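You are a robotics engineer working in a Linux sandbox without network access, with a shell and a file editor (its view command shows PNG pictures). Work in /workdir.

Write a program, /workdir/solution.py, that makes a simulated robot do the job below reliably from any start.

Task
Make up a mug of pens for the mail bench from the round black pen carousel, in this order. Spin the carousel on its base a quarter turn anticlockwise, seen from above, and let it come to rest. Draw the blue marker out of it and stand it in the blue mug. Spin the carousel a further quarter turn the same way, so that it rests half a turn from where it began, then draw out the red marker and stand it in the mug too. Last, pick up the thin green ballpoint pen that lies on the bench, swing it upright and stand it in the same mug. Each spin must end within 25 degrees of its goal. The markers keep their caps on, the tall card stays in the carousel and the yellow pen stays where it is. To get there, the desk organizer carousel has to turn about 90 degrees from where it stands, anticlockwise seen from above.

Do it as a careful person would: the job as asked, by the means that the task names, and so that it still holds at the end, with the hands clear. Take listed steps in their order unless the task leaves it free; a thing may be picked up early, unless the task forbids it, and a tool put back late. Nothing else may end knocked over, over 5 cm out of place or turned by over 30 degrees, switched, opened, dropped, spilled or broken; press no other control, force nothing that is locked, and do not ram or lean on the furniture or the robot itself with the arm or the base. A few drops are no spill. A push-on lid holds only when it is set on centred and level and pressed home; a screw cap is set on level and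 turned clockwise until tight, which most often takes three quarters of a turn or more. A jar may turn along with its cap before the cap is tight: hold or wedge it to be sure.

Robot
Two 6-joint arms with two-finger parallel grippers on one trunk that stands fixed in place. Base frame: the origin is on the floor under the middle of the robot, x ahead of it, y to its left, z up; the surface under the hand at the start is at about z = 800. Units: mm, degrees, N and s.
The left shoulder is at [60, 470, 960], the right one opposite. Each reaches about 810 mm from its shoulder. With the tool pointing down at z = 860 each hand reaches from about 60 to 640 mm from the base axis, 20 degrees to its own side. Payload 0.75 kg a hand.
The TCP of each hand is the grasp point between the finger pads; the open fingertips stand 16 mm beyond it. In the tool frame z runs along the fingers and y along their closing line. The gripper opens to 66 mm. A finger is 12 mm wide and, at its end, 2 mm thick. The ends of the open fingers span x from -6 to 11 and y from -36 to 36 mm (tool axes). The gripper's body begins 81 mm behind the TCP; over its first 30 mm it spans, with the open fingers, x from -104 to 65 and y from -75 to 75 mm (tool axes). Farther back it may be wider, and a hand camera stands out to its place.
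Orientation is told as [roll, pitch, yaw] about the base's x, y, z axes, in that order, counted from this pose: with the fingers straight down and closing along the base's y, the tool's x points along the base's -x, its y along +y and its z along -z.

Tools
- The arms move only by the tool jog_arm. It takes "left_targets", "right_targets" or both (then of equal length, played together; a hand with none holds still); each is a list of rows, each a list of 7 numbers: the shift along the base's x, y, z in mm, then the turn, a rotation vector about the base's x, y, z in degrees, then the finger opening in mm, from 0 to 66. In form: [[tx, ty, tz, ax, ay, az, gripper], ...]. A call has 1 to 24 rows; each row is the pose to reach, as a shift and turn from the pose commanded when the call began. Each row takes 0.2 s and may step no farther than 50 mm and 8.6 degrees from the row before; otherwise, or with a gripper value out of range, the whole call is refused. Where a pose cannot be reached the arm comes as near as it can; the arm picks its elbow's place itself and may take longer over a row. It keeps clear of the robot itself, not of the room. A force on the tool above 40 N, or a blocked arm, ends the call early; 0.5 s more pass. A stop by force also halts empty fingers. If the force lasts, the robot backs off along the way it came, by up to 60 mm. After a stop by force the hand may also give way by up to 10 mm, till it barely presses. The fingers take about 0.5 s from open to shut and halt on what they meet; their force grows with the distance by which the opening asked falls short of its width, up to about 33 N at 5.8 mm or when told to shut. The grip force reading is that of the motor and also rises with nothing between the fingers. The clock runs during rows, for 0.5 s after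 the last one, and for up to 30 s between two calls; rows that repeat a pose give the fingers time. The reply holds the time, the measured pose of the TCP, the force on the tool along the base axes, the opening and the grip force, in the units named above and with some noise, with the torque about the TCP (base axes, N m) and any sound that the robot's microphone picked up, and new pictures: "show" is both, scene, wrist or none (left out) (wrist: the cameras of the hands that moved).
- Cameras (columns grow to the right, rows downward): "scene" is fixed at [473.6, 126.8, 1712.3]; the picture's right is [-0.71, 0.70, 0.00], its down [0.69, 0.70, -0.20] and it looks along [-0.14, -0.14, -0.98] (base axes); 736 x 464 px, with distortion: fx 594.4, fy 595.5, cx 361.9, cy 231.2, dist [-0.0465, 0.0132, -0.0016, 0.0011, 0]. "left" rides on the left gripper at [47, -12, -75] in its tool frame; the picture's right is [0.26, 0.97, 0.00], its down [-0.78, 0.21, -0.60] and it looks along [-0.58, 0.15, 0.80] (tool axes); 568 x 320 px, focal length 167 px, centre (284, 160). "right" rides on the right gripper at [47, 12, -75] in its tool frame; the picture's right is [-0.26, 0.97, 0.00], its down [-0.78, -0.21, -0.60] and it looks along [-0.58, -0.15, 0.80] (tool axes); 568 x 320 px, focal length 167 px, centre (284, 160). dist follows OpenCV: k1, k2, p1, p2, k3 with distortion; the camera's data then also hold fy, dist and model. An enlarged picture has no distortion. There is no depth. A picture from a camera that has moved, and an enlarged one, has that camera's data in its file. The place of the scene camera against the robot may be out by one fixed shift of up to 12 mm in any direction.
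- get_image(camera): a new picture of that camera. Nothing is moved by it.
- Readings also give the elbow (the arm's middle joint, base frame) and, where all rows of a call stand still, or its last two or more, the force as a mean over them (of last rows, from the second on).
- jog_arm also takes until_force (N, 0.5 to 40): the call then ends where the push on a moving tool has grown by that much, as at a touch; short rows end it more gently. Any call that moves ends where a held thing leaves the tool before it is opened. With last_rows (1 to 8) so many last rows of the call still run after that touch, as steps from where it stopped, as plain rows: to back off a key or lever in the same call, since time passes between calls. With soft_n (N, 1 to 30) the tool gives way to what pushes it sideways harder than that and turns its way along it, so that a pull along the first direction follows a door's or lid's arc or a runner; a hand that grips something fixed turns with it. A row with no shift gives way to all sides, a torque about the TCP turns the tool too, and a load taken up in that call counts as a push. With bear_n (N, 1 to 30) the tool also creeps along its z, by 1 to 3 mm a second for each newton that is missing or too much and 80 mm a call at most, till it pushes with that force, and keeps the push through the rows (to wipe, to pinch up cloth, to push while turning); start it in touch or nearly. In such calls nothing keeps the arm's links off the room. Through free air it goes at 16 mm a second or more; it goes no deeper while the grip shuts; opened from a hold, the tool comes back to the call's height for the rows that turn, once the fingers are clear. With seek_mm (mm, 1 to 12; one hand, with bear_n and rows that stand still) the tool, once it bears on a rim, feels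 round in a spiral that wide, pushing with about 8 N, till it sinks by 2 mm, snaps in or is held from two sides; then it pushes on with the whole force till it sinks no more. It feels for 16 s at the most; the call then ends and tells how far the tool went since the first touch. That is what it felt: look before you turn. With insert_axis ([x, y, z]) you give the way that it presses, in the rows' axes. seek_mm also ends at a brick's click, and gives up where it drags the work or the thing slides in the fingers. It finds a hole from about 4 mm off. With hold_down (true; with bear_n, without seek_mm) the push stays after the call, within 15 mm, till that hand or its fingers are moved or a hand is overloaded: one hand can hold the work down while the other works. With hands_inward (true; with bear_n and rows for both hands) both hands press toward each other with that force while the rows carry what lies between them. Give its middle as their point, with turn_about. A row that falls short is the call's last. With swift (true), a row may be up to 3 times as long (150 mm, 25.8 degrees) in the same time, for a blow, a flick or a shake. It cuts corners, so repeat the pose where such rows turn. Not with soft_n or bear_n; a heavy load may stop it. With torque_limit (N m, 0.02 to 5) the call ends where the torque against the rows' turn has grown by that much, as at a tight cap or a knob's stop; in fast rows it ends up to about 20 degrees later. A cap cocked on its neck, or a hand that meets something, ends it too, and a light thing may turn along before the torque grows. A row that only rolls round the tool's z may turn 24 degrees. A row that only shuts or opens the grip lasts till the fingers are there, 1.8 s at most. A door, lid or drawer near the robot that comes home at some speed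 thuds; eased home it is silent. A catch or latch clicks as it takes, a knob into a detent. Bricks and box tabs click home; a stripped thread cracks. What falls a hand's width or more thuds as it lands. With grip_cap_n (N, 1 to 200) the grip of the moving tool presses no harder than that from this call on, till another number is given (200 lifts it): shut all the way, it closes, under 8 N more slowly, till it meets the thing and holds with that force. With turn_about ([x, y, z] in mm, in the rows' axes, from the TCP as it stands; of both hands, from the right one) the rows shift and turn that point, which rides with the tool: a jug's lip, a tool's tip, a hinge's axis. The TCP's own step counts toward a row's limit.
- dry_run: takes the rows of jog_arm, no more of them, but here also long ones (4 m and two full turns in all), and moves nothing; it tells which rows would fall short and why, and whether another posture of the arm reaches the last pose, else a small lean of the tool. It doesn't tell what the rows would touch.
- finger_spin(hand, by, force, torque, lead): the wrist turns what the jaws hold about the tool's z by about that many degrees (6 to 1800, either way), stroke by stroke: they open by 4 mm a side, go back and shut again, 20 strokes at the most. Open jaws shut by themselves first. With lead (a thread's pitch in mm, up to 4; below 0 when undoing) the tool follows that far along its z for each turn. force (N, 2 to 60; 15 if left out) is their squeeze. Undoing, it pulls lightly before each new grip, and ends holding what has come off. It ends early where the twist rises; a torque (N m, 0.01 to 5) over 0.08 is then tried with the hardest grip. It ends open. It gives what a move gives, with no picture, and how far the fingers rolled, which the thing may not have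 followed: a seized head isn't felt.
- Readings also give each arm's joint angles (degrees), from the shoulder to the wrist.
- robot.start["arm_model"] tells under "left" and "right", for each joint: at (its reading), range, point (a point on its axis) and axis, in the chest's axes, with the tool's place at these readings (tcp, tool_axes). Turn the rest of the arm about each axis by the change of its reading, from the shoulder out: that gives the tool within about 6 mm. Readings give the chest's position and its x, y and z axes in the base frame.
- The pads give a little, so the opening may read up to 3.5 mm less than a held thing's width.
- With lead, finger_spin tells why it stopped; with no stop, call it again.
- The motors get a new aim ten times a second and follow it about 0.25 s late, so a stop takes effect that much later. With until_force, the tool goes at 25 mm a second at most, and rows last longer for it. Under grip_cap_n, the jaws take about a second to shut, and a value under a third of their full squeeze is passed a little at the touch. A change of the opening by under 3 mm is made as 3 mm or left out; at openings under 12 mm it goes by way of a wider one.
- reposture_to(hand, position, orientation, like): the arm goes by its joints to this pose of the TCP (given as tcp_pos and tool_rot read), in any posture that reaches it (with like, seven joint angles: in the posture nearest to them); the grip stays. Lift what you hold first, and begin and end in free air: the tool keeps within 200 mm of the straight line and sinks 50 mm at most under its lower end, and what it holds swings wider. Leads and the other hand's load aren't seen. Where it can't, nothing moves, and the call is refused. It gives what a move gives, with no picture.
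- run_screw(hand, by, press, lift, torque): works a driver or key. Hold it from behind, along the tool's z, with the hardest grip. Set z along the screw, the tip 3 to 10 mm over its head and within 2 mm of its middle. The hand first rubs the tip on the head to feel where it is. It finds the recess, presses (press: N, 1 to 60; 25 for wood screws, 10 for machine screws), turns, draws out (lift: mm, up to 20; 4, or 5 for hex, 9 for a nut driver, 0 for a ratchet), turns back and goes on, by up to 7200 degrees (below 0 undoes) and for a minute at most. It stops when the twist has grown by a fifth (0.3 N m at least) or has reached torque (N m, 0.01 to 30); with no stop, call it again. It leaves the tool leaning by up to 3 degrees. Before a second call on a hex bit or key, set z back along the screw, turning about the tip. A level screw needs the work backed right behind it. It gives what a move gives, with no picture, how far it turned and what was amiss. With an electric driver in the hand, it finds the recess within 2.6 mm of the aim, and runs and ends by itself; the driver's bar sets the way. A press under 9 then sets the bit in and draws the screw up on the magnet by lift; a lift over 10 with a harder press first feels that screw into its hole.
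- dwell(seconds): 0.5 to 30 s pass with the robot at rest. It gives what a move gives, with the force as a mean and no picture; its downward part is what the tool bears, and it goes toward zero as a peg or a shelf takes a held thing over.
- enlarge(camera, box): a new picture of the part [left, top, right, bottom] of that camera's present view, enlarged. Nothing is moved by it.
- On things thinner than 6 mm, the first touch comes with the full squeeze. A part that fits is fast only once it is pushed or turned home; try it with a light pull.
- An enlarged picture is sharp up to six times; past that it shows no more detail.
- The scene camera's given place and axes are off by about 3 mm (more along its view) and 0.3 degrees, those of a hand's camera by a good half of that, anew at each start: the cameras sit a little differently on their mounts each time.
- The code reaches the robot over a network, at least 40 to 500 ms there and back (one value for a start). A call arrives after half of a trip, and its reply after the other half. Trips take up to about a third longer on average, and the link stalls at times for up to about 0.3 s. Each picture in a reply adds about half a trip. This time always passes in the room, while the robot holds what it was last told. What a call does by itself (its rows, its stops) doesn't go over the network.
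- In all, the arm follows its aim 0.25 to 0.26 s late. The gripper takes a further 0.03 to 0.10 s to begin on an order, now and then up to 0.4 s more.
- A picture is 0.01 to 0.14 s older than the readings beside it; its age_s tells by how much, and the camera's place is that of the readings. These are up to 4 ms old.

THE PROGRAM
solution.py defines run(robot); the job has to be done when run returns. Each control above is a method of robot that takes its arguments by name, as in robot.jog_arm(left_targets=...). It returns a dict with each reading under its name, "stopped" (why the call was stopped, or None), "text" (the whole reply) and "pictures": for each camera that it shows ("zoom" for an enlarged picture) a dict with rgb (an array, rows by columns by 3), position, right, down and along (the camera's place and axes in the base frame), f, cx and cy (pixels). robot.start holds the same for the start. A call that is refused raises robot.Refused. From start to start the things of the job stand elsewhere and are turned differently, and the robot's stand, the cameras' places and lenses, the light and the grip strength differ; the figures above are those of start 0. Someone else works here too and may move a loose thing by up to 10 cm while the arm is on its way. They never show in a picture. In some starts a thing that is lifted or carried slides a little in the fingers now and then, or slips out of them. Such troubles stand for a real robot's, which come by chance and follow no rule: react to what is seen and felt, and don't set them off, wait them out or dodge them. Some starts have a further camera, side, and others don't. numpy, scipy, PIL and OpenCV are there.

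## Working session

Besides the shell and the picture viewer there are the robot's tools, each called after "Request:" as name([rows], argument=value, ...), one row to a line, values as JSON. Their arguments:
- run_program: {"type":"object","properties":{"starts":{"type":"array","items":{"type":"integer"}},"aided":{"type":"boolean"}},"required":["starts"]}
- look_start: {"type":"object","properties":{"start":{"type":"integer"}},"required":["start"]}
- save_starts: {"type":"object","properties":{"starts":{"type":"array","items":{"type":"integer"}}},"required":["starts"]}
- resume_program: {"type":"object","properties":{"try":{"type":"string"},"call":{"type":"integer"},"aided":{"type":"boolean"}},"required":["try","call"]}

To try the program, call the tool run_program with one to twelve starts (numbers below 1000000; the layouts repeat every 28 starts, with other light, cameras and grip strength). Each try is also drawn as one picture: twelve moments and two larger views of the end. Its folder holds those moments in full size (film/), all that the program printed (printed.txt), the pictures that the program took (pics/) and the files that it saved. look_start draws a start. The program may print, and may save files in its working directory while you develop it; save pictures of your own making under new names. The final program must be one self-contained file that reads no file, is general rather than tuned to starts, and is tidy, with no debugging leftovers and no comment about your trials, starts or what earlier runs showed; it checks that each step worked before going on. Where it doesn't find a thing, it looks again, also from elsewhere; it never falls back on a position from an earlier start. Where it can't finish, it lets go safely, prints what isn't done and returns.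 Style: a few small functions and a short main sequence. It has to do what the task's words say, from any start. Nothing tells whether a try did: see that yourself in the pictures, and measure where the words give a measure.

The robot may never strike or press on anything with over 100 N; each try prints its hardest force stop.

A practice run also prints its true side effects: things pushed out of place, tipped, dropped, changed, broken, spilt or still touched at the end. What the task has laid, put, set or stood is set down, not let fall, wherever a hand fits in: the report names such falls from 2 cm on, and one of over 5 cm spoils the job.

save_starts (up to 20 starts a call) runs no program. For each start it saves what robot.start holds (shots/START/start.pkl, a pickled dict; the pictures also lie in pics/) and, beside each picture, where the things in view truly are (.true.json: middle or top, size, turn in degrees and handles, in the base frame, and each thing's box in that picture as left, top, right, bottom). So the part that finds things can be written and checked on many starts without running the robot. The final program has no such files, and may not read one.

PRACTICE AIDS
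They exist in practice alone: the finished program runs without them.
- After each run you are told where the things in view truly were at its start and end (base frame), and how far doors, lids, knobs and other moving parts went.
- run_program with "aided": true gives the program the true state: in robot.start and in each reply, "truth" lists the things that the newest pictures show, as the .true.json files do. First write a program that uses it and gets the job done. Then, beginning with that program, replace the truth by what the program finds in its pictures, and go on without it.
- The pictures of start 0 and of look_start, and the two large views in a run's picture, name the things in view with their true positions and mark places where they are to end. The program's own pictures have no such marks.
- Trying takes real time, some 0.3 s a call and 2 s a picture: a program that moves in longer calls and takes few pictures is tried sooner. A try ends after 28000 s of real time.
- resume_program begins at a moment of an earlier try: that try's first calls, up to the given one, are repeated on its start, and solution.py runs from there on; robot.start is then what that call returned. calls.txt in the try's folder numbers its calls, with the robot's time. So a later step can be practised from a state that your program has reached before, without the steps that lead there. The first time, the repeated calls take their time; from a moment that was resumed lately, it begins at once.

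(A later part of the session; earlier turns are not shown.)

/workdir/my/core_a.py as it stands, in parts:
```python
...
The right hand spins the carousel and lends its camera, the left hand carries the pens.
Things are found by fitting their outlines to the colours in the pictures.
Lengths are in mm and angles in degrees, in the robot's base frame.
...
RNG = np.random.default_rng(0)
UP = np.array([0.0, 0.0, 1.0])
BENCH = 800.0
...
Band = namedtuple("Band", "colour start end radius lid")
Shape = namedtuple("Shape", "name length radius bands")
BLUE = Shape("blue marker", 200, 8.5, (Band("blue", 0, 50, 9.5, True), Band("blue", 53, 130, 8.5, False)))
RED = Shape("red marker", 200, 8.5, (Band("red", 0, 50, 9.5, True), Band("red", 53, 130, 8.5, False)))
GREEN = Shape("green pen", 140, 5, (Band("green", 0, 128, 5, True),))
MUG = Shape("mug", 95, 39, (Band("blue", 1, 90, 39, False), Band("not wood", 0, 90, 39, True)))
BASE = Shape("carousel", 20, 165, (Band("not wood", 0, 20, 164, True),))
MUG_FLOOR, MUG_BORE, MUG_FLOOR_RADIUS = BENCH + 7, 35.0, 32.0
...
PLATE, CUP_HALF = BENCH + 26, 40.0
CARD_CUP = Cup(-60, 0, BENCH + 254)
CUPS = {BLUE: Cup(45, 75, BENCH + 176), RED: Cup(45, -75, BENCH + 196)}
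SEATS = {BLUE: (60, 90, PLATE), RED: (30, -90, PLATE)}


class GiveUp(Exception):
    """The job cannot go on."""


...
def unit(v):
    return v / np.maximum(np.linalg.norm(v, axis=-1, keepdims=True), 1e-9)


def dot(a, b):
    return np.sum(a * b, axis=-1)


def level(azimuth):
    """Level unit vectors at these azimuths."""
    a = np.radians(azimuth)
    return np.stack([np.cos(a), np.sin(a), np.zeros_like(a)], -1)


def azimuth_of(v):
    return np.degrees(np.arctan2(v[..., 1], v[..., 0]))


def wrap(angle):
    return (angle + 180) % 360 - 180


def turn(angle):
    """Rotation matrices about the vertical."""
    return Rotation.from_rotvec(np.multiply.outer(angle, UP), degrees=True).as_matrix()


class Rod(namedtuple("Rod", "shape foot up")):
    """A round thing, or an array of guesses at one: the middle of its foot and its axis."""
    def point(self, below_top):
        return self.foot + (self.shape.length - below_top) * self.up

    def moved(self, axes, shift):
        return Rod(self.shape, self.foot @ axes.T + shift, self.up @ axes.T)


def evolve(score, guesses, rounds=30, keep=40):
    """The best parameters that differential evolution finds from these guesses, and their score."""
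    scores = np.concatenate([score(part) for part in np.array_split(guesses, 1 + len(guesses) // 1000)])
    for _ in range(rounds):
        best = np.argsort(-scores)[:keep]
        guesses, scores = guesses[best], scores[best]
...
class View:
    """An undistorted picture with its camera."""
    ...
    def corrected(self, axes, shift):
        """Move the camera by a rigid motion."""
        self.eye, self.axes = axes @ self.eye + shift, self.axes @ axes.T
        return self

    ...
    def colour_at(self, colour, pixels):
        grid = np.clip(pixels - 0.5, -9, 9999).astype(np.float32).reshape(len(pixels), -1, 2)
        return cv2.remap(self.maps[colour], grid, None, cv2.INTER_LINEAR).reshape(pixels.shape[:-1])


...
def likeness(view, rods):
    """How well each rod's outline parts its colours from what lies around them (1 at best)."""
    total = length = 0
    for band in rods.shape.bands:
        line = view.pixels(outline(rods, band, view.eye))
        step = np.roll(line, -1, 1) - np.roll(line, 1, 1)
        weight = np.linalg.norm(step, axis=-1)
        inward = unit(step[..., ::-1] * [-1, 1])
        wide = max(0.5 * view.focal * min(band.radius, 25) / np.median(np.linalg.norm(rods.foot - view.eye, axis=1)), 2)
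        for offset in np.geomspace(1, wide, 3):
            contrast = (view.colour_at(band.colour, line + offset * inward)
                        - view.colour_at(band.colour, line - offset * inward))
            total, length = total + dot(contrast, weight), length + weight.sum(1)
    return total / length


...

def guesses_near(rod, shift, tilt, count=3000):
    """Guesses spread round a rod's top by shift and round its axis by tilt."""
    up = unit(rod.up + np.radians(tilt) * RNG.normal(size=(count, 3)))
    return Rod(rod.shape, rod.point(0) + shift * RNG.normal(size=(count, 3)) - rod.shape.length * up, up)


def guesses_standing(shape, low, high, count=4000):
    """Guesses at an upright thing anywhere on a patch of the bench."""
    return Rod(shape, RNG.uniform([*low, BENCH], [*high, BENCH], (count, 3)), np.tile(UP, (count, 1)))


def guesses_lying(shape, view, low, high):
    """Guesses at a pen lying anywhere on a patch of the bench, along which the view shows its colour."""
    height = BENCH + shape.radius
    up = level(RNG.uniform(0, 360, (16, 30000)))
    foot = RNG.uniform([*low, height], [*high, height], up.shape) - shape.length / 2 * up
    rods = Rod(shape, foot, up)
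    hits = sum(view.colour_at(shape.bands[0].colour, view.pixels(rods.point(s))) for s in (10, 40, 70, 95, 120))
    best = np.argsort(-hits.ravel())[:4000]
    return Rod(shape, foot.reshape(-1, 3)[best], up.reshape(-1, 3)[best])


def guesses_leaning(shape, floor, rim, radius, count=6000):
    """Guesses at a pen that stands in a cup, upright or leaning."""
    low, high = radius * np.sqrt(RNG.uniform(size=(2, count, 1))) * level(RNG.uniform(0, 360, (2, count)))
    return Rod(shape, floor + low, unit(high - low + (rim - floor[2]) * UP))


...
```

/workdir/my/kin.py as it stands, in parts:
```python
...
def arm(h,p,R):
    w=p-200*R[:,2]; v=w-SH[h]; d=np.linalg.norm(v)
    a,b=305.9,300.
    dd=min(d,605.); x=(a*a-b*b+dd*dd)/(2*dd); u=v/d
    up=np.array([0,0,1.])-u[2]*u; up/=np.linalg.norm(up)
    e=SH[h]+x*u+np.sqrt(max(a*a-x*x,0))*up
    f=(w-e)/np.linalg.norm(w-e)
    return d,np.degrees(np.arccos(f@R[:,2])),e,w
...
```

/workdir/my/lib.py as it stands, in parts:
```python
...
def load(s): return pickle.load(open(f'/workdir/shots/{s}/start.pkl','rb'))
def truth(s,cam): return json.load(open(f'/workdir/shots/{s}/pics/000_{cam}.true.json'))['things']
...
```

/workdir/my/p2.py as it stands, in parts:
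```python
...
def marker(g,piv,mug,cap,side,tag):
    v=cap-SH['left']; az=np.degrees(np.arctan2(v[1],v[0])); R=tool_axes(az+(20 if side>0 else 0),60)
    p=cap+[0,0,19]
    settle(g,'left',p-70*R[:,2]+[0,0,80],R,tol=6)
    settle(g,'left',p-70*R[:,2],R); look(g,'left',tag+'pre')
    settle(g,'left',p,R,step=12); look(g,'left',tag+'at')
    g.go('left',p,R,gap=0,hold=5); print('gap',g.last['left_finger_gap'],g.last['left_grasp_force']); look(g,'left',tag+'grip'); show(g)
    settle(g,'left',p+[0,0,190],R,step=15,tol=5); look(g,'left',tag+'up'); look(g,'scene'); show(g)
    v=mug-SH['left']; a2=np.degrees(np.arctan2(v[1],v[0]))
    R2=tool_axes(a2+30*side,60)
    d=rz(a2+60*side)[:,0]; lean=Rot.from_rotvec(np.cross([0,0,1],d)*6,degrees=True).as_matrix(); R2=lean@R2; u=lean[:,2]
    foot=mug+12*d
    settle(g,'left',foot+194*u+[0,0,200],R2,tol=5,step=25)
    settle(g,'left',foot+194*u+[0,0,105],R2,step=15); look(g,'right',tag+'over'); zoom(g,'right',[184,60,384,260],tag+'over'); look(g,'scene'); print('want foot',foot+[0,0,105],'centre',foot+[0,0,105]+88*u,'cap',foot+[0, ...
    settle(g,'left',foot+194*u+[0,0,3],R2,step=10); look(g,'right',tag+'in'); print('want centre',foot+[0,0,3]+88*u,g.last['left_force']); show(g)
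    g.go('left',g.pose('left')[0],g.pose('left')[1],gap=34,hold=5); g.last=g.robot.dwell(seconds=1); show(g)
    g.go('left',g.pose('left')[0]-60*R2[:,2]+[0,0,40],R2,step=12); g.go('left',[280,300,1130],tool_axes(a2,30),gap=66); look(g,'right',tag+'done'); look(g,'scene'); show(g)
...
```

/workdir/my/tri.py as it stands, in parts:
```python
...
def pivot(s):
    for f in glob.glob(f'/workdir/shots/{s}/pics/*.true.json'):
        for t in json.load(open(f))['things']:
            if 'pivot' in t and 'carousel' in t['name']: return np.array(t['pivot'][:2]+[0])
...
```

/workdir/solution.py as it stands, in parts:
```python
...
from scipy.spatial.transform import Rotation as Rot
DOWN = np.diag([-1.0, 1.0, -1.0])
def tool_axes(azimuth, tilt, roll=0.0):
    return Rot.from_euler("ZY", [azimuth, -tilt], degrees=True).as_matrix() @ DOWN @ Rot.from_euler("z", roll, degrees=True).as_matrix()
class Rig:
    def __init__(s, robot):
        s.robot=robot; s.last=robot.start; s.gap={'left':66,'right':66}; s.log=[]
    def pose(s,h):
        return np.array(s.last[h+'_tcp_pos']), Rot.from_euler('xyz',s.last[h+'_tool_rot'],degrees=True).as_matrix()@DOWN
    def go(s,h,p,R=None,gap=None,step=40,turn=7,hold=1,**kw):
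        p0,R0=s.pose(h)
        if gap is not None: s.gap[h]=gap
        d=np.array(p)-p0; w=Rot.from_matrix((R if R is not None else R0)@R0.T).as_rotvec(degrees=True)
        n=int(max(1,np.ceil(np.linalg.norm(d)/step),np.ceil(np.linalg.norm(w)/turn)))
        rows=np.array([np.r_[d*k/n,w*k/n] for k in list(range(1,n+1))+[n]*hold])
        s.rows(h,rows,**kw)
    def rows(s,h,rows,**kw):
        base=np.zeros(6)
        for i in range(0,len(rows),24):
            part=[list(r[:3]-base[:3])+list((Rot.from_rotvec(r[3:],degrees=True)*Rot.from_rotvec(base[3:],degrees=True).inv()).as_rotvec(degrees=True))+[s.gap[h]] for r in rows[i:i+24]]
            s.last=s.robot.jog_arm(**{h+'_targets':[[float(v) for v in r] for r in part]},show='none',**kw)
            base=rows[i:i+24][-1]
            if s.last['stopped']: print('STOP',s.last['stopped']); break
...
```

```bash
cd /workdir && python3 - <<'E'
s=open('my/core_a.py').read()
s=s.replace('''class GiveUp(Exception):
    """The job cannot go on."""
''','''DOWN = np.diag([-1.0, 1.0, -1.0])
SHOULDERS = {"left": np.array([60.0, 470.0, 960.0]), "right": np.array([60.0, -470.0, 960.0])}
PARKED = {"left": ((250, 480, 1200), 0, 20), "right": ((260, -400, 1100), 10, 20)}  # place, azimuth, tilt
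OPEN, FINGERTIP = 66, 16


class Setback(Exception):
    """A step went wrong and may be tried again."""


class GiveUp(Exception):
    """The job cannot go on."""
''')
s=s.replace('''SEATS = {BLUE: (60, 90, PLATE), RED: (30, -90, PLATE)}


DOWN''','''SEATS = {BLUE: (60, 90, PLATE), RED: (30, -90, PLATE)}

DOWN''')
s=s.replace('''        return Rod(self.shape, self.foot @ axes.T + shift, self.up @ axes.T)
''','''        return Rod(self.shape, self.foot @ axes.T + shift, self.up @ axes.T)

    def end_for_end(self):
        """The same thing, with its top counted as its foot."""
        length = self.shape.length
        bands = tuple(band._replace(start=length - band.end, end=length - band.start) for band in self.shape.bands)
        return Rod(self.shape._replace(bands=bands), self.point(0), -self.up)
''')
s=s.replace('''        weight = np.linalg.norm(step, axis=-1)
''','''        shown = np.all((line > 2) & (line < view.size - 2), -1)
        weight = np.minimum(np.linalg.norm(step, axis=-1), view.size[1] / 4) * np.where(shown, 1, 0.2)
''')
s=s.replace("total, length = total + dot(contrast, weight), length + weight.sum(1)","total, length = total + dot(contrast, weight * shown), length + weight.sum(1)")
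s=s.replace("cv2.remap(self.maps[colour], grid, None, cv2.INTER_LINEAR).reshape(pixels.shape[:-1])","cv2.remap(self.maps[colour], grid, None, cv2.INTER_LINEAR, None, cv2.BORDER_REPLICATE).reshape(pixels.shape[:-1])")
s=s.replace('''    rods = Rod(shape, foot, up)
    hits''','''    rods = Rod(shape, foot, up)
    hits''')
s=s.replace('''    return Rod(shape, foot.reshape(-1, 3)[best], up.reshape(-1, 3)[best])
''','''    return Rod(on_wood(shape), foot.reshape(-1, 3)[best], up.reshape(-1, 3)[best])
''')
s=s.replace('''def guesses_near(''','''def on_wood(shape):
    """The shape of a pen on the bench, where its pale end shows too."""
    return shape._replace(bands=shape.bands + (Band("not wood", 0, shape.length, shape.radius, True),))


def guesses_near(''')
open('my/core_a.py','w').write(s)
E
cat > my/core_b.py <<'E'


# ---------------------------------------------------------------- the robot

def tool_axes(azimuth, tilt):
    """The tool's axes when its fingers are tilted from straight down toward an azimuth."""
    return Rotation.from_euler("ZY", [azimuth, -tilt], degrees=True).as_matrix() @ DOWN


class Hand:
    """One arm. Moves start from the measured pose, so that the sag of the joints does not add up."""

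    def __init__(self, robot, readings, side):
        self.robot, self.readings, self.side, self.gap = robot, readings, side, OPEN

    def pose(self):
        axes = Rotation.from_euler("xyz", self.readings[self.side + "_tool_rot"], degrees=True).as_matrix() @ DOWN
        return np.array(self.readings[self.side + "_tcp_pos"], float), axes

    def angles(self, axes):
        """Yaw, pitch and roll, the yaw taken the way round that the wrist can go."""
        ahead = azimuth_of(np.array([380.0, 100.0, 0.0]) - SHOULDERS[self.side])
        yaw, pitch, roll = Rotation.from_matrix(axes @ DOWN).as_euler("ZYX", degrees=True)
        return np.array([wrap(yaw - ahead) + ahead, pitch, roll])

    def jog(self, rows, **options):
        rows = [[float(value) for value in (*row, self.gap)] for row in rows]
        self.readings.update(self.robot.jog_arm(**{self.side + "_targets": rows}, show="none", **options))
        if self.readings["stopped"]:
            raise Setback(f"the {self.side} arm stopped: {self.readings['stopped']}")

    def move(self, place, axes, step=40):
        """Go along a straight line, by at most step a row."""
        start, start_axes = self.pose()
        shift, first = place - start, self.angles(start_axes)
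        swing = self.angles(axes) - first
        count = int(np.ceil(max(np.linalg.norm(shift) / step, np.abs(swing).sum() / 8, 1)))
        shares = np.linspace(0, 1, count + 1)[:, None]
        for part in (shares[i:i + 24] for i in range(0, count, 23)):
            turns = Rotation.from_euler("ZYX", first + part * swing, degrees=True)
            rows = np.c_[(part - part[0]) * shift, (turns * turns[0].inv()).as_rotvec(degrees=True)]
            self.jog([*rows[1:], rows[-1]])

    def settle(self, place, axes, step=40, within=2.5):
        """Move, and make up for what the soft joints fall short."""
        for _ in range(4):
            self.move(place, axes, step)
            reached, reached_axes = self.pose()
            miss = max(np.linalg.norm(reached - place), 100 * Rotation.from_matrix(reached_axes @ axes.T).magnitude())
            if miss < within:
                return
        if miss > within + 15:
            raise Setback(f"the {self.side} hand cannot get to {np.round(place)}")

    def shift(self, by, step=40):
        place, axes = self.pose()
        self.move(place + by, axes, step)

    def set_gap(self, gap):
        self.gap = gap
        self.jog(np.zeros((5, 6)))

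    def holds(self, shape):
        return self.gap == 0 and -5 < self.readings[self.side + "_finger_gap"] - 2 * shape.radius < 5

    def park(self):
        """Rise above the things on the bench and go out of the way."""
        place, azimuth, tilt = PARKED[self.side]
        self.shift(max(place[2] - self.pose()[0][2], 0) * UP, step=25)
        self.settle(np.array(place, float), tool_axes(azimuth, tilt), within=20)


class Camera:
    """A camera that stands fixed, or rides on a hand."""

    def __init__(self, robot, name, hand=None):
        self.robot, self.name = robot, name
        self.mount = hand.pose if hand else lambda: (np.zeros(3), np.eye(3))
        place, axes = self.mount()
        self.lens = View(robot.start["pictures"][name]).corrected(axes.T, -place @ axes)

    def look(self, rods=(), margin=40):
        """A new view: of these rods and a margin round them, or else of everything."""
        low, high = np.zeros(2), self.lens.size
        if rods:
            place, axes = self.mount()
            points = [rod.point(s) + (margin + rod.shape.radius) * way
                      for rod in rods for s in (0, rod.shape.length) for way in (*np.eye(3), *-np.eye(3))]
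            pixels = self.lens.pixels((np.array(points) - place) @ axes)
            low, high = np.clip(pixels.min(0), 0, high - 60), np.clip(pixels.max(0), 60, high)
        box = [int(value) for value in (*low, *high)]
        return View(self.robot.enlarge(camera=self.name, box=box)["pictures"]["zoom"])


class Job:
    """The robot, and what it knows of the bench."""

    def __init__(self, robot):
        readings = dict(robot.start)
        self.left, self.right = Hand(robot, readings, "left"), Hand(robot, readings, "right")
        self.left_eye, self.right_eye = Camera(robot, "left", self.left), Camera(robot, "right", self.right)
        self.fixed_eyes = [Camera(robot, name) for name in ("scene", "side") if name in robot.start["pictures"]]
        self.pivot = self.angle = self.mug = None
        self.in_carousel = [BLUE, RED]
        self.in_mug = {}    # by name: the rod as last seen
        self.held = None    # the rod in the left hand, in the tool's frame
        self.taken_at = None


# ---------------------------------------------------------------- planning

def hand_points(gap):
    """Points on the fingers, the gripper's body and what stands out from it, in the tool's frame."""
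    fingers = [(x, side * (gap / 2 + y), FINGERTIP - back) for back in range(0, 81, 10) for side in (-1, 1)
               for y in (0, min(42, 2 + 0.6 * back)) for x in (-6 - 0.12 * back, 11 + 0.1 * back)]
    wide = max(55, gap / 2 + 42)
    boxes = [((-30, -wide, -125), (35, wide, -72)), ((-104, -22, -130), (-55, 22, -81)),
             ((30, -25, -105), (65, 25, -72)), ((-32, -32, -230), (32, 32, -130))]
    grid = np.stack(np.meshgrid((0, 0.5, 1), (0, 0.25, 0.5, 0.75, 1), (0, 0.5, 1)), -1).reshape(-1, 3)
    return np.vstack([fingers] + [low + grid * np.subtract(high, low) for low, high in boxes])


def distance_to_box(points, middle, half):
    beyond = np.abs(points - middle) - half
    return np.linalg.norm(np.maximum(beyond, 0), axis=-1) + np.minimum(beyond.max(-1), 0)


def distance_to_drum(points, middle, radius, top):
    return np.maximum(np.linalg.norm((points - middle)[..., :2], axis=-1) - radius, points[..., 2] - top)


def distance_to_rod(points, rod):
    along = np.clip(dot(points - rod.foot, rod.up), rod.shape.radius, rod.shape.length - rod.shape.radius)
    return np.linalg.norm(points - rod.foot - along[..., None] * rod.up, axis=-1) - rod.shape.radius


def distances(job, points):
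    """For each thing on the bench, how far these points are from it."""
    local = (points - job.pivot) @ turn(job.angle)
    for cup in (CARD_CUP, *CUPS.values()):
        yield distance_to_box(local, (cup.x, cup.y, BENCH), (CUP_HALF - 10, CUP_HALF - 10, cup.rim - BENCH - 10)) - 10
    slopes = local @ np.array([[0.55, 0.95], [0, 0], [0.84, 0.31]]) - (890, 384)
    yield np.maximum(distance_to_box(local, (65, 0, BENCH), (70, 27, 246)), slopes.max(-1))  # the fin
    yield distance_to_box(local, (-13, 0, BENCH), (11, 35, 372))  # the card
    yield distance_to_drum(points, job.pivot, BASE.radius, PLATE)
    yield distance_to_drum(points, job.mug.foot, MUG.radius, BENCH + MUG.length)
    yield distance_to_drum(points, job.mug.foot, MUG.radius + 30, BENCH + 80).clip(0) + 5  # wherever the handle is
    for rod in job.in_mug.values():
        yield distance_to_rod(points, rod)


def lack(value, wanted):
    return np.maximum(wanted - value, 0) ** 2


def strain(side, place, axes):
    """The cost of poses that stretch the arm out, straighten its wrist or wind it up."""
    to_wrist = place - 200 * axes[..., 2] - SHOULDERS[side]
    reach, way = np.linalg.norm(to_wrist, axis=-1, keepdims=True), unit(to_wrist)
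    forearm = unit(to_wrist / 2 - np.sqrt(np.maximum(303 ** 2 - reach ** 2 / 4, 0)) * unit(UP - way[..., 2:] * way))
    bend = np.degrees(np.arccos(np.clip(dot(forearm, axes[..., 2]), -1, 1)))
    wound = np.abs(wrap(azimuth_of(axes[..., 1]) - 90 - azimuth_of(way)))
    return lack(570, reach[..., 0]) + lack(bend, 22) + lack(145, wound)


def hand_cost(job, place, axes, gap, shifts):
    """The cost of left-hand poses, each visited with these shifts: strain, and nearness to things."""
    points = place[:, None] + hand_points(gap) @ axes.transpose(0, 2, 1)
    points = np.hstack([points + np.broadcast_to(shift, place.shape)[:, None] for shift in shifts])
    return (sum(lack(distance.min(1), 22) for distance in distances(job, points))
            + np.max([strain("left", place + shift, axes) for shift in shifts], 0))


def pose_holding(held, rod, facing):
    """The tool's pose that makes the held rod coincide with this one, the fingers coming in along facing."""
    def frame(up, towards):
        front = unit(towards - dot(towards, up)[..., None] * up)
        return np.stack([front, np.cross(up, front), up + 0 * front], -1)

    axes = frame(rod.up, facing) @ frame(held.up, UP).swapaxes(-1, -2)
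    return rod.foot - (axes @ held.foot[..., None])[..., 0], axes


def grip_on(shape, angle, below_top, beyond_tcp=0.0):
    """A rod in the tool's frame, pinched below its top, with this angle between the fingers and its lower part."""
    up = -np.stack([np.sin(np.radians(angle)), 0 * angle, np.cos(np.radians(angle))], -1)
    return Rod(shape, np.multiply.outer(beyond_tcp, UP) - (shape.length - below_top) * up, up)


def plan_draw(job, rod, rim):
    """The grip and the fingers' way in for drawing a marker out of a cup."""
    azimuth, angle = np.stack(np.meshgrid(np.arange(-110.0, 31, 5), np.arange(50.0, 76, 5))).reshape(2, -1)
    below_top = np.clip(rod.point(0)[2] - rim - 21, 9, 20)
    place, axes = pose_holding(grip_on(rod.shape, angle, below_top), rod, level(azimuth))
    cost = hand_cost(job, place, axes, 46, (0, -70 * axes[..., 2], (rim + 35 - PLATE) * UP))
    best = np.argmin(cost + 0.5 * (angle - 60) ** 2)
    return grip_on(rod.shape, angle[best], below_top), level(azimuth[best])


def plan_pick(job, rod):
    """The grip for picking a pen off the bench near one end: its top, unless the other end is much freer."""
    angle = np.arange(62.0, 100, 3)
    beyond_tcp = (FINGERTIP + 1 - rod.shape.radius) / np.sin(np.radians(angle))
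    plans = []
    for end, extra in ((rod, 0), (rod.end_for_end(), 150)):
        place, axes = pose_holding(grip_on(end.shape, angle, 26, beyond_tcp), end, -UP)
        back = -70 * axes[..., 2]
        cost = hand_cost(job, place, axes, 36, (0, back, back + 80 * UP, back + 160 * UP)) + 0.5 * (angle - 65) ** 2
        best = cost.argmin()
        plans.append((cost[best] + extra, end, grip_on(end.shape, angle[best], 26, beyond_tcp[best])))
    return min(plans, key=lambda plan: plan[0])[1:]


def way_into_mug(mug, rod):
    """The stations of a rod's foot: over the mug's mouth, inside it, over its spot, and on the floor."""
    entry = (rod.foot + mug.foot) / 2 * (1, 1, 0) + (BENCH + MUG.length) * UP
    return entry + 25 * UP, entry - 12 * UP, rod.foot + 55 * UP, rod.foot


def plan_stand(job):
    """Where the held rod is to stand in the mug, and the fingers' way in.

    A marker slides to a steep lean once it is let go, so it is set down leaning away from the hand and the carousel.
    """
    shape, mug = job.held.shape, job.mug

    def unpack(p):
        foot = mug.foot * (1, 1, 0) + np.c_[p[:, :2], np.full(len(p), MUG_FLOOR + 3)]
        return Rod(shape, foot, unit(np.c_[p[:, 2:4], np.full(len(p), 100)])), level(p[:, 4])

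    def score(p):
        rods, facing = unpack(p)
        over, *stations = way_into_mug(mug, rods)
        cost = hand_cost(job, *pose_holding(job.held, rods, facing), 32, (0, over - rods.foot))
        line = rods.up[:, None] * np.linspace(0, shape.length, 21)[:, None]
        for other in job.in_mug.values():
            gaps = [distance_to_rod(foot[:, None] + line, other).min(1) for foot in stations]
            cost += 4 * lack(np.min(gaps, 0) - shape.radius, 9)
        for height, bore in ((0, MUG_FLOOR_RADIUS), (MUG.length - 10, MUG_BORE)):
            off_middle = (rods.foot + rods.up * height / rods.up[:, 2:] - mug.foot)[:, :2]
            cost += 4 * lack(bore - shape.radius - np.linalg.norm(off_middle, axis=1), 9)
        if shape.length > 2 * (MUG.length - 7):
            lean = rods.up * (1, 1, 0)
            cost += 0.3 * lack(100 * dot(lean, facing), 28) + 0.1 * lack(30, abs(wrap(azimuth_of(lean) - p[:, 4])))
            cost += lack(distance_to_drum(mug.foot + 85 * unit(lean), job.pivot, 150, PLATE), 35)
        return -cost - 0.02 * (p[:, 4] - 0) ** 2

    best, _ = evolve(score, RNG.uniform((-22, -22, -40, -40, -80), (22, 22, 40, 40, 40), (600, 5)), rounds=14, keep=25)
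    rods, facing = unpack(best[None])
    return Rod(shape, rods.foot[0], rods.up[0]), facing[0]


# ---------------------------------------------------------------- finding things

def eyes(job):
    """The fixed cameras, and then the right hand's camera from several places over the bench."""
    yield from job.fixed_eyes
    for y, azimuth in ((-200, 40), (0, 30), (120, 60)):
        job.right.settle(np.array([230, y, 1130.0]), tool_axes(azimuth, 15), within=20)
        yield job.right_eye


def find(job, name, guesses_for, needed):
    """Search with one camera after another. guesses_for(view) gives sets of guesses to choose among."""
    for eye in eyes(job):
        view = eye.look()
        rod, _ = max((fit([view], guesses) for guesses in guesses_for(view)), key=lambda found: found[1])
        view = eye.look([rod])
        rod, score = fit([view], guesses_about(rod))
        if score > needed:
            return rod, view
    raise Setback(f"the {name} is not to be seen")


def guesses_about(rod, count=2000):
    """Guesses close to a rod that keep it on its support."""
    spin = turn(RNG.normal(0, 4, count))
    middle = rod.point(rod.shape.length / 2) + RNG.normal(0, 8, (count, 3)) * (1, 1, 0)
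    return Rod(rod.shape, middle - rod.shape.length / 2 * spin @ rod.up, spin @ rod.up)


def find_carousel(job):
    base, view = find(job, BASE.name, lambda _: [guesses_standing(BASE, (380, -250), (720, 200))], 0.25)
    job.pivot = base.foot * (1, 1, 0)
    view = job.fixed_eyes[0].look([Rod(BASE._replace(length=300), base.foot, UP)], margin=0)
    job.angle, _ = carousel_angle(view, job.pivot, job.in_carousel)


def find_mug(job):
    mug, _ = find(job, MUG.name, lambda _: [guesses_standing(MUG, (230, -50), (640, 520))], 0.3)
    move_mug(job, mug.foot)


def move_mug(job, foot):
    """Note the mug's place; what stands in it goes along."""
    job.in_mug = {name: rod.moved(np.eye(3), foot - job.mug.foot) for name, rod in job.in_mug.items()}
    job.mug = Rod(MUG, foot, UP)


def find_on_bench(job, shape):
    rod, _ = find(job, shape.name, lambda view: [guesses_lying(shape, view, (200, -200), (620, 480))], 0.33)
    return rod


def watch_mug(job):
    """Bring the right hand's camera to where it sees the mug from the side."""
    place = np.array([230, job.mug.foot[1] - 230, 1030.0])
    job.right.settle(place, tool_axes(azimuth_of(job.mug.foot - place) + 10, 40), within=20)


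def view_of_mug(job, rods):
    """A view from the right hand of the mug and these rods, its camera corrected by how the mug appears."""
    view = job.right_eye.look([job.mug, *rods])
    seen, score = fit([view], guesses_near(job.mug._replace(shape=MUG_WALL), 20, 4))
    if score < 0.4:
        raise Setback("the mug is not where it was")
    rays = [unit(rod.point(MUG.length / 2) - view.eye) for rod in (job.mug, seen)]
    axes = Rotation.align_vectors([UP, rays[0]], [seen.up, rays[1]])[0].as_matrix()
    return view.corrected(axes, job.mug.point(0) - axes @ seen.point(0))


def look_into_mug(job, shapes):
    """Note which of these pens stand in the mug, and how."""
    watch_mug(job)
    view = view_of_mug(job, [Rod(MUG._replace(length=200, radius=60), job.mug.foot, UP)])
    floor = job.mug.foot * (1, 1, 0) + MUG_FLOOR * UP
    for shape in shapes:
        above_rim = shape._replace(bands=tuple(band._replace(end=min(band.end, shape.length - 100))
                                               for band in shape.bands))
        rod, score = fit([view], guesses_leaning(above_rim, floor, BENCH + MUG.length, MUG_BORE - shape.radius))
        job.in_mug.pop(shape.name, None)
        if score > 0.35:
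            job.in_mug[shape.name] = rod._replace(shape=shape)


# ---------------------------------------------------------------- the steps

def push_pose(job, angle, clear=0):
    """The pose in which the right hand's shut fingers touch the back of the card's cup at this carousel angle."""
    azimuth = 10 + 0.3 * angle
    wedge = 2 + 27 * np.tan(np.radians(np.clip(azimuth - angle + 31, 0, 50)))
    tip = job.pivot + turn(angle) @ (CARD_CUP.x - 12, CUP_HALF + wedge + clear, CARD_CUP.rim - 32)
    for tilt in range(45, 81, 2):
        axes = tool_axes(azimuth, tilt)
        if np.linalg.norm(tip - (200 + FINGERTIP) * axes[:, 2] - SHOULDERS["right"]) < 565:
            break
    return tip - FINGERTIP * axes[:, 2], axes


def push_round(job, start, end):
    """Push the carousel slowly from one angle to another, and draw the hand out."""
    job.right.set_gap(0)
    place, axes = push_pose(job, start, clear=25)
    job.right.settle(place - 90 * unit(axes[:, 2] * (1, 1, 0)), axes, within=8)
    try:
        job.right.settle(place, axes, step=15, within=8)
        for angle in np.linspace(start, end, int((end - start) / 15) + 2):
            job.right.move(*push_pose(job, angle), step=5)
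    finally:
        job.right.shift(-90 * unit(job.right.pose()[1][:, 2] * (1, 1, 0)) + 20 * UP, step=15)
        job.right.park()
        job.right.set_gap(OPEN)


def spin(job, goal):
    """Turn the carousel anticlockwise to the goal angle."""
    for _ in range(5):
        try:
            find_carousel(job)
            short = wrap(goal - job.angle)
            if short < -22:
                break
            if short < 12:
                return
            push_round(job, goal - short, goal - 2)
        except Setback as setback:
            print(f"Spinning: {setback}.")
    raise GiveUp("the carousel does not rest at its angle")


def aim(job, rod, held, facing, back, shift, tilt):
    """Bring the open fingers to this far from their grip on a rod; return the rod as the hand's camera sees it."""
    place, axes = pose_holding(held, rod, facing)
    job.left.settle(place + back, axes, step=20)
    seen, score = fit([job.left_eye.look([rod])], guesses_near(rod, shift, tilt))
    if score < 0.3:
        raise Setback(f"the {rod.shape.name} is not where it was")
    return seen


def grasp(job, held):
    job.left.set_gap(0)
    if not job.left.holds(held.shape):
        job.left.set_gap(40)
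        job.left.shift(-60 * job.left.pose()[1][:, 2], step=15)
        raise Setback(f"the fingers missed the {held.shape.name}")
    job.held, job.taken_at = held, job.left.pose()


def draw_marker(job, rod, rim):
    """Pinch a marker's cap and lift the marker straight out of its cup."""
    held, facing = plan_draw(job, rod, rim)
    place, axes = pose_holding(held, rod, facing)
    back = -70 * axes[:, 2]
    job.left.set_gap(46)
    job.left.settle(place + back + 90 * UP, axes, within=10)
    rod = aim(job, rod, held, facing, back, 15, 3)
    rod = aim(job, rod, held, facing, back / 3 + 4 * UP, 5, 3)
    job.left.settle(*pose_holding(held, rod, facing), step=8)
    grasp(job, held)
    place, axes = job.left.pose()
    job.left.settle(place + (rim + 35 - PLATE) * UP, axes, step=15, within=8)


def pick_pen(job, rod):
    """Pinch a pen that lies on the bench near one end, and lift it."""
    rod, held = plan_pick(job, rod)
    place, axes = pose_holding(held, rod, -UP)
    back = -70 * axes[:, 2]
    job.left.set_gap(36)
    job.left.settle((place + back) * (1, 1, 0) + 1120 * UP, axes, within=10)
    rod = aim(job, rod, held, -UP, back, 12, 4)
    rod = aim(job, rod, held, -UP, back / 3, 5, 3)
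    place, axes = pose_holding(held, rod, -UP)
    job.left.settle(place + 3 * UP, axes, step=8)
    job.left.jog(np.zeros((10, 6)), bear_n=3)
    grasp(job, held._replace(shape=held.shape._replace(bands=held.shape.bands[:-1])))
    job.left.shift(back, step=10)
    job.left.shift((1120 - job.left.pose()[0][2]) * UP, step=25)


def check_grip(job):
    """See how the rod sits in the fingers by now."""
    place, axes = job.left.pose()
    expected = job.held.moved(axes, place)
    seen, score = fit([job.left_eye.look()], guesses_near(expected, 5, 10))
    if not job.left.holds(seen.shape):
        raise Setback(f"the {seen.shape.name} has slipped out")
    if score > 0.3:
        job.held = seen.moved(axes.T, -place @ axes)


def stand_in_mug(job):
    """Carry the held rod over the mug, line its foot up by sight, lower it to the floor and let go."""
    hand = job.left
    check_grip(job)
    goal, facing = plan_stand(job)
    over, *stations = way_into_mug(job.mug, goal)

    def bring_foot_to(foot, **options):
        hand.settle(*pose_holding(job.held, goal._replace(foot=foot), facing), **options)

    bring_foot_to(over + 110 * UP, step=25, within=10)
    watch_mug(job)
    view_of_mug(job, [])
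    check_grip(job)
    for height, shift, tilt in ((30, 10, 4), (0, 5, 3), (0, 3, 2), (0, 3, 2)):
        bring_foot_to(over + height * UP, step=15)
        place, axes = hand.pose()
        expected = job.held.moved(axes, place)
        seen, score = fit([view_of_mug(job, [expected])], guesses_near(expected, shift, tilt))
        if score < 0.3 or not hand.holds(seen.shape):
            raise Setback(f"the {seen.shape.name} is not to be seen over the mug")
        job.held = seen.moved(axes.T, -place @ axes)
        if np.linalg.norm(seen.foot - over) < 5:
            break
    for foot in stations:
        bring_foot_to(foot, step=8, within=3)
    let_go(job)


def let_go(job):
    hand = job.left
    hand.set_gap(2 * job.held.shape.radius + 14)
    job.held = None
    hand.shift(-60 * hand.pose()[1][:, 2], step=12)


def take(job, shape):
    """Find a pen where it is now, in its cup or on the bench, and take it."""
    if shape in job.in_carousel:
        find_carousel(job)
        job.in_carousel.remove(shape)
        return draw_marker(job, Rod(shape, job.pivot + turn(job.angle) @ SEATS[shape], UP), CUPS[shape].rim)
    pick_pen(job, find_on_bench(job, shape))


def transfer(job, shape):
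    """Get a pen into the mug, starting over after each setback."""
    for _ in range(3):
        try:
            find_mug(job)
            if not job.left.holds(shape):
                take(job, shape)
            stand_in_mug(job)
            shapes = [rod.shape for rod in job.in_mug.values()] + [shape]
            job.left.park()
            look_into_mug(job, shapes)
        except Setback as setback:
            print(f"Moving the {shape.name}: {setback}.")
            job.left.park()
        job.right.park()
        if shape.name in job.in_mug:
            return
    raise GiveUp(f"the {shape.name} is not in the mug")


def run(robot):
    job = Job(robot)
    job.left.park()
    job.right.park()
    find_carousel(job)
    start = wrap(job.angle)
    spin(job, start + 90)
    transfer(job, BLUE)
    spin(job, start + 180)
    transfer(job, RED)
    transfer(job, GREEN)
E
python3 - <<'E'
s=open('/workdir/my/core_a.py').read()
s=s.replace('''BASE = Shape(''','''MUG_WALL = Shape("mug", 95, 39, (Band("blue", 1, 94, 39, False),))
BASE = Shape(''',1)
open('/workdir/my/core_a.py','w').write(s)
E
cat > my/dev.py <<'E'


# ================= development wrapper =================
import pickle as _pickle, traceback as _tb, sys as _sys
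np.set_printoptions(precision=1, suppress=True, linewidth=200)
_LOG = []; _S = {'truth': {}, 'n': 0, 'calls': 0}
def _true_rods(truth):
    out = []
    pens = [t for t in truth if t['name'] == 'marker pen']; caps = [t for t in truth if t['name'] == 'marker cap']
    for c in caps:
        for p in pens:
            v = np.array(c['centre']) - p['centre']
            if abs(np.linalg.norm(v) - 87) < 4:
                u = unit(v); out.append(('marker', np.array(p['centre']) - 88 * u, u))
    for t in truth:
        if t['name'] == 'mug' and 'top' in t: out.append(('mug', np.array(t['top']) - 7 * UP, UP))
        if t['name'] == 'desk organizer': out.append(('carousel', np.array(t['centre']) - 10 * UP, UP))
        if t['name'] == 'ballpoint pen': out.append(('pen', np.array(t['centre']), np.array([t['yaw'], t['tilt'], t['foot_top_z'][0]])))
    return out
class _Robot:
    def __init__(s, r): s._r = r; s.start = r.start; s.Refused = r.Refused; _S['truth'] = r.start.get('truth', [])
    def __getattr__(s, name):
        def call(**kw):
            rep = getattr(s._r, name)(**kw); _S['calls'] += 1
            if 'truth' in rep: _S['truth'] = rep['truth']
            if 'time_s' in rep: _S['state'] = {k: v for k, v in rep.items() if k not in ('pictures', 'truth')}
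            if name == 'enlarge':
                p = dict(rep['pictures']['zoom']); p['rgb'] = cv2.imencode('.png', p['rgb'])[1]
                _LOG.append(dict(kind='pic', call=_S['calls'], cam=kw['camera'], pic=p, truth=_S['truth'], state=_S.get('state'))); _S['cam'] = kw['camera']
            if name == 'jog_arm':
                side = 'left' if 'left_targets' in kw else 'right'
                _LOG.append(dict(kind='jog', call=_S['calls'], side=side, state=_S['state'], truth=_S['truth']))
                f = np.linalg.norm(rep[side + '_force'])
                if rep['stopped'] or f > 30 or 'ound' in rep['text'] or 'bear_n' in kw: print(f"  [{_S['calls']}] jog {side} f={f:.0f} stopped={rep['stopped']}", [l for l in rep['text'].split('\n') if not l.startswith(('left_', 'right_', 'chest', 'time_s'))])
            return rep
        return call
_fit = fit
def fit(views, guesses, *a, **k):
    rod, score = _fit(views, guesses, *a, **k)
    kind = rod.shape.name.split()[-1]; mid = rod.point(rod.shape.length / 2)
    c = [t for t in _true_rods(_S['truth']) if t[0] == kind]; msg = ''
    if c and kind == 'pen':
        t = min(c, key=lambda t: np.linalg.norm(t[1] - mid)); msg = f"| mid err {mid - t[1]} true yaw,tilt,z {t[2]} az {azimuth_of(rod.up):.0f}"
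    elif c:
        t = min(c, key=lambda t: np.linalg.norm(t[1] + t[2] * rod.shape.length / 2 - mid))
        msg = f"| foot err {rod.foot - t[1]} top err {rod.point(0) - t[1] - rod.shape.length * t[2]}"
    who = _sys._getframe(1).f_code.co_name
    print(f"  [{_S['calls']}] {who:13s} {_S.get('cam'):5s} {rod.shape.name:11s} s={score:.2f} foot {rod.foot} up% {100 * rod.up} {msg}")
    _LOG.append(dict(kind='fit', call=_S['calls'], who=who, shape=(rod.shape.name, rod.shape.length, rod.shape.radius, [tuple(b) for b in rod.shape.bands]), foot=rod.foot, up=rod.up, score=score,
                     cams=[(v.eye, v.axes) for v in views], mean=(guesses.foot.mean(0), unit(guesses.up.mean(0)))))
    return rod, score
def _show(tag):
    print(f"  [{_S['calls']}] t={_S.get('state', {}).get('time_s')} {tag}", *[f"\n        {t[0]} {t[1]} {100 * t[2] if t[0] != 'pen' else t[2]}" for t in _true_rods(_S['truth']) if t[0] != 'carousel' and t[1][1] > -60 and tag.startswith(('>let_go', '<let_go', '<grasp', '<transfer'))])
def _wrap(name):
    f = globals()[name]
    def g(*a, **k):
        _show('>' + name)
        r = f(*a, **k)
        if name.startswith('plan'): print('      ', [(x.foot, 100 * x.up) if isinstance(x, Rod) else round(float(azimuth_of(x))) for x in r])
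        if name == 'grasp': print('       gap', _S['state']['left_finger_gap'], 'tcp', _S['state']['left_tcp_pos'], 'J', _S['state']['left_joint angles'])
        if name in ('let_go', 'grasp', 'transfer'): _show('<' + name)
        return r
    globals()[name] = g
for _n in ('spin', 'push_round', 'transfer', 'draw_marker', 'pick_pen', 'grasp', 'stand_in_mug', 'let_go', 'plan_draw', 'plan_pick', 'plan_stand', 'look_into_mug'): _wrap(_n)
_ca = carousel_angle
def carousel_angle(*a):
    r = _ca(*a); print(f"  [{_S['calls']}] angle {r[0]:.0f} s={r[1]:.2f} true", [t['now'] for t in _S['truth'] if 'now' in t and 'carousel' in t['name']]); return r
_run = run
def run(robot):
    try: _run(_Robot(robot))
    except Exception: print(_tb.format_exc())
    _pickle.dump(_LOG, open('log.pkl', 'wb'))
E
cat > my/mk.sh <<'E'
#!/bin/bash
cd /workdir; cat my/core_a.py my/core_b.py > my/sol.py
if [ "$1" = final ]; then cp my/sol.py solution.py; else cat my/sol.py my/dev.py > solution.py; fi
python3 -m pyflakes my/sol.py 2>/dev/null; python3 -c "import solution"; wc -l my/sol.py
E
chmod +x my/mk.sh; my/mk.sh
cat > my/test_plan.py <<'E'
import sys,time,types; sys.path.insert(0,'my')
import lib; from tri import pivot
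from sol import *
import sol
np.set_printoptions(precision=0,suppress=True,linewidth=170)
def desc(job,place,axes,gap):
    pts=place+hand_points(gap)@axes.T
    z=axes[:,2]; w=place-200*z-SHOULDERS['left']
    return f"az {azimuth_of(axes[:,1])-90:.0f} tilt {np.degrees(np.arccos(-z[2])):.0f} reach {np.linalg.norm(w):.0f} strain {strain('left',place,axes):.0f} clear {np.array([d.min() for d in distances(job,pts)]).clip(-99,99)}"
for s in range(int(sys.argv[1]),int(sys.argv[2])):
  d=lib.load(s); P0=pivot(s)
  th=[t for c in d['pictures'] for t in lib.truth(s,c)]
  mug=[t for t in th if t['name']=='mug' and 'handles' in t][0]; mc=np.array(mug['centre'])-17.5*level(mug['yaw']); mc[2]=800
  pen=max([t for t in th if t['name']=='ballpoint pen'],key=lambda t:t['centre'][1])
  job=types.SimpleNamespace(pivot=np.array(P0)*[1,1,0],angle=90,mug=Rod(MUG,mc,UP),in_mug={})
  print(s,job.pivot[:2],mc[:2],pen['centre'],pen['yaw'])
  for shape,job.angle in((BLUE,90),(RED,180),(GREEN,180)):
    t0=time.time()
    if shape!=GREEN:
      rod=Rod(shape,job.pivot+turn(job.angle)@SEATS[shape],UP); held,f=plan_draw(job,rod,CUPS[shape].rim)
    else:
      u=level(pen['yaw']+180.); r0=Rod(shape,np.array(pen['centre'])-70*u,u); rod,held=plan_pick(job,r0); f=-UP; print('   flipped',rod.up@u<0, 'angle',np.degrees(np.arccos(-held.up[2])).round())
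    print('   take ',desc(job,*pose_holding(held,rod,f),40))
    job.held=held; g,f=plan_stand(job)
    print('   stand',desc(job,*pose_holding(held,g,f),32),'foot',(g.foot-mc)[:2],'lean',100*g.up[:2],f'{time.time()-t0:.1f}s')
    dd=unit(g.up*[1,1,0]); side=np.cross(UP,dd)*(0 if shape==BLUE else np.sign((g.foot-mc)@np.cross(UP,dd))*15)
    job.in_mug[shape.name]=Rod(shape,mc+7*UP-23*dd+side,unit(dd*0.6+UP))
E
export OMP_NUM_THREADS=1 OPENBLAS_NUM_THREADS=1; python3 my/test_plan.py 0 10
```

```text
762 my/sol.py
0 [530. -30.] [393. 208.] [315.0, 113.0, 805.0] 91.0
   take  az -70 tilt 65 reach 437 strain 0 clear [78. 13. 96. 26. 61. 99. 83. 99.]
   stand az 0 tilt 48 reach 357 strain 0 clear [99. 99. 99. 99. 99. 99. 64. 84.] foot [-11.  -7.] lean [30. 13.] 0.8s
   take  az -70 tilt 65 reach 469 strain 0 clear [51. 99.  4. 39. 46. 99. 94. 99. 57.]
   stand az 13 tilt 57 reach 357 strain 0 clear [99. 99. 99. 99. 99. 99. 85. 99. 38.] foot [-12.  15.] lean [13.  6.] 0.9s
   flipped False angle 86.0
   take  az -89 tilt 4 reach 492 strain 0 clear [99. 99. 67. 41. 99. 24. 57. 32. 99. 99.]
   stand az 16 tilt 84 reach 369 strain 0 clear [99. 99. 87. 99. 99. 74. 17. 21. 22. 27.] foot [  6. -19.] lean [ 3. -1.] 0.8s
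1 [580. -30.] [483. 239.] [334.0, 5.0, 805.0] -78.0
   take  az -70 tilt 65 reach 475 strain 0 clear [78. 13. 96. 26. 61. 99. 83. 99.]
   stand az 0 tilt 49 reach 413 strain 0 clear [99. 99. 99. 99. 99. 99. 67. 87.] foot [-8. -9.] lean [29.  8.] 0.7s
   take  az -20 tilt 70 reach 483 strain 0 clear [51. 99.  5. 24. 37. 99. 86. 99. 99.]
   stand az 9 tilt 61 reach 414 strain 0 clear [99. 99. 85. 99. 99. 99. 82. 99. 31.] foot [ -0. -19.] lean [16.  3.] 0.8s
   flipped False angle 62.0
   take  az -258 tilt 28 reach 407 strain 100 clear [99. 99. 99. 95. 99. 60. 99. 82. 99. 99.]
   stand az -1 tilt 63 reach 312 strain 0 clear [99. 99. 99. 99. 99. 99. 18. 38. 34. 38.] foot [-5. 19.] lean [-1.  2.] 0.8s
2 [580. -30.] [458. 300.] [379.0, 166.0, 805.0] -177.0
   take  az -70 tilt 65 reach 475 strain 0 clear [78. 13. 96. 26. 61. 99. 99. 99.]
   stand az -0 tilt 49 reach 377 strain 0 clear [99. 99. 99. 99. 99. 99. 67. 87.] foot [-11.   7.] lean [29. -7.] 0.7s
   take  az -20 tilt 70 reach 483 strain 0 clear [51. 99.  5. 24. 37. 99. 99. 99. 99.]
   stand az -10 tilt 62 reach 321 strain 0 clear [99. 99. 99. 99. 99. 99. 80. 99. 37.] foot [-10. -16.] lean [14. -4.] 0.8s
   flipped True angle 65.0
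   take  az -177 tilt 25 reach 364 strain 0 clear [99. 99. 99. 99. 99. 99. 99. 86. 99. 99.]
   stand az -8 tilt 63 reach 261 strain 0 clear [99. 99. 99. 99. 99. 99. 18. 34. 22. 27.] foot [ 6. 18.] lean [ 4. -0.] 0.8s
3 [530. -30.] [402. 251.] [315.0, 90.0, 805.0] 78.0
   take  az -70 tilt 65 reach 437 strain 0 clear [78. 13. 96. 26. 61. 99. 89. 99.]
   stand az 0 tilt 48 reach 345 strain 0 clear [99. 99. 99. 99. 99. 99. 66. 86.] foot [-11.   0.] lean [30.  7.] 0.7s
   take  az -70 tilt 65 reach 469 strain 0 clear [51. 99.  4. 39. 46. 99. 94. 99. 83.]
   stand az 2 tilt 57 reach 347 strain 0 clear [99. 99. 99. 99. 99. 99. 86. 99. 33.] foot [  0. -18.] lean [14.  1.] 0.8s
   flipped False angle 89.0
   take  az -102 tilt 1 reach 495 strain 0 clear [99. 99. 72. 44. 99. 25. 99. 95. 99. 99.]
   stand az 3 tilt 85 reach 246 strain 0 clear [99. 99. 99. 99. 99. 99. 16. 21. 21. 27.] foot [-6. 19.] lean [6. 3.] 0.8s
4 [530.  20.] [401. 295.] [296.0, 138.0, 805.0] 87.0
   take  az -70 tilt 65 reach 408 strain 0 clear [78. 13. 96. 26. 61. 99. 84. 99.]
   stand az 0 tilt 48 reach 330 strain 0 clear [99. 99. 99. 99. 99. 99. 68. 88.] foot [-13.  -1.] lean [30.  1.] 0.7s
   take  az -80 tilt 65 reach 469 strain 0 clear [49. 99.  4. 42. 43. 99. 94. 99. 65.]
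   stand az -3 tilt 57 reach 308 strain 0 clear [99. 99. 99. 99. 99. 99. 86. 99. 35.] foot [ -4. -18.] lean [14. -1.] 0.8s
   flipped False angle 77.0
   take  az -93 tilt 13 reach 485 strain 0 clear [99. 99. 89. 52. 99. 27. 99. 99. 99. 99.]
   stand az -1 tilt 78 reach 200 strain 0 clear [99. 99. 99. 99. 99. 99. 17. 30. 27. 31.] foot [-0. 20.] lean [-1.  2.] 0.8s
5 [580. -30.] [444. 282.] [349.0, 152.0, 805.0] 62.0
   take  az -70 tilt 65 reach 475 strain 0 clear [78. 13. 96. 26. 61. 99. 96. 99.]
   stand az -0 tilt 49 reach 354 strain 0 clear [99. 99. 99. 99. 99. 99. 67. 87.] foot [-12.  -6.] lean [28.  8.] 0.7s
   take  az -20 tilt 70 reach 483 strain 0 clear [51. 99.  5. 24. 37. 99. 99. 99. 99.]
   stand az 6 tilt 62 reach 347 strain 0 clear [99. 99. 99. 99. 99. 99. 80. 99. 32.] foot [  1. -19.] lean [14.  3.] 0.8s
   flipped False angle 68.0
   take  az -118 tilt 22 reach 488 strain 0 clear [99. 99. 99. 96. 99. 62. 99. 99. 99. 99.]
   stand az -2 tilt 70 reach 240 strain 0 clear [99. 99. 99. 99. 99. 99. 17. 37. 34. 38.] foot [-5. 19.] lean [-3.  2.] 0.8s
6 [530.  20.] [438. 285.] [292.0, 258.0, 805.0] 98.0
   take  az -70 tilt 65 reach 408 strain 0 clear [78. 13. 96. 26. 61. 99. 83. 99.]
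   stand az 0 tilt 48 reach 366 strain 0 clear [99. 99. 99. 99. 99. 99. 68. 88.] foot [-11.  -2.] lean [29. -1.] 0.7s
   take  az -80 tilt 65 reach 469 strain 0 clear [49. 99.  4. 42. 43. 99. 94. 99. 48.]
   stand az -4 tilt 56 reach 341 strain 0 clear [99. 99. 90. 99. 99. 99. 86. 99. 34.] foot [ -6. -18.] lean [15. -2.] 0.8s
   flipped False angle 65.0
   take  az -82 tilt 25 reach 428 strain 0 clear [99. 99. 75. 66. 99. 37. 64. 39. 97. 88.]
   stand az 2 tilt 64 reach 260 strain 0 clear [99. 99. 99. 99. 99. 99. 17. 36. 25. 30.] foot [ 2. 19.] lean [2. 2.] 0.8s
7 [530.  20.] [417. 343.] [301.0, 222.0, 805.0] 78.0
   take  az -70 tilt 65 reach 408 strain 0 clear [78. 13. 96. 26. 61. 99. 99. 99.]
   stand az 0 tilt 49 reach 331 strain 0 clear [99. 99. 99. 99. 99. 99. 65. 85.] foot [-9. 11.] lean [ 28. -13.] 0.7s
   take  az -80 tilt 65 reach 469 strain 0 clear [49. 99.  4. 42. 43. 99. 99. 99. 76.]
   stand az -2 tilt 57 reach 287 strain 0 clear [99. 99. 99. 99. 99. 99. 86. 99. 32.] foot [ 4. 18.] lean [13. -4.] 0.8s
   flipped False angle 65.0
   take  az -102 tilt 25 reach 437 strain 0 clear [99. 99. 99. 76. 99. 44. 99. 99. 99. 99.]
   stand az 3 tilt 67 reach 221 strain 0 clear [99. 99. 99. 99. 99. 99. 18. 38. 37. 42.] foot [ -8. -18.] lean [-4. -1.] 0.8s
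8 [530. -30.] [423. 259.] [296.0, 22.0, 805.0] -92.0
   take  az -70 tilt 65 reach 437 strain 0 clear [78. 13. 96. 26. 61. 99. 89. 99.]
   stand az 0 tilt 46 reach 384 strain 0 clear [99. 99. 99. 99. 99. 99. 65. 85.] foot [-13.  -0.] lean [33. -5.] 0.7s
   take  az -70 tilt 65 reach 469 strain 0 clear [51. 99.  4. 39. 46. 99. 94. 99. 64.]
   stand az -3 tilt 57 reach 346 strain 0 clear [99. 99. 99. 99. 99. 99. 86. 99. 38.] foot [ -7. -18.] lean [13. -3.] 0.8s
   flipped False angle 65.0
   take  az 88 tilt 25 reach 397 strain 0 clear [99. 99. 85. 79. 99. 38. 66. 41. 98. 89.]
   stand az 2 tilt 63 reach 273 strain 0 clear [99. 99. 99. 99. 99. 99. 18. 33. 22. 28.] foot [ 4. 19.] lean [3. 2.] 0.8s
9 [530. -30.] [362. 228.] [272.0, 83.0, 805.0] 68.0
   take  az -70 tilt 65 reach 437 strain 0 clear [78. 13. 96. 26. 61. 99. 83. 99.]
   stand az -0 tilt 47 reach 361 strain 0 clear [99. 99. 99. 99. 99. 99. 66. 86.] foot [-12.   2.] lean [30. -6.] 0.7s
   take  az -70 tilt 65 reach 469 strain 0 clear [51. 99.  4. 39. 46. 99. 94. 99. 46.]
   stand az 0 tilt 56 reach 318 strain 0 clear [99. 99. 99. 99. 99. 99. 86. 99. 31.] foot [-2. 18.] lean [15. -1.] 0.8s
   flipped False angle 83.0
   take  az -112 tilt 7 reach 492 strain 0 clear [99. 99. 99. 89. 99. 56. 99. 94. 99. 99.]
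   stand az 1 tilt 84 reach 281 strain 0 clear [99. 99. 99. 99. 99. 99. 17. 28. 27. 32.] foot [ -3. -19.] lean [-1. -2.] 0.8s
```

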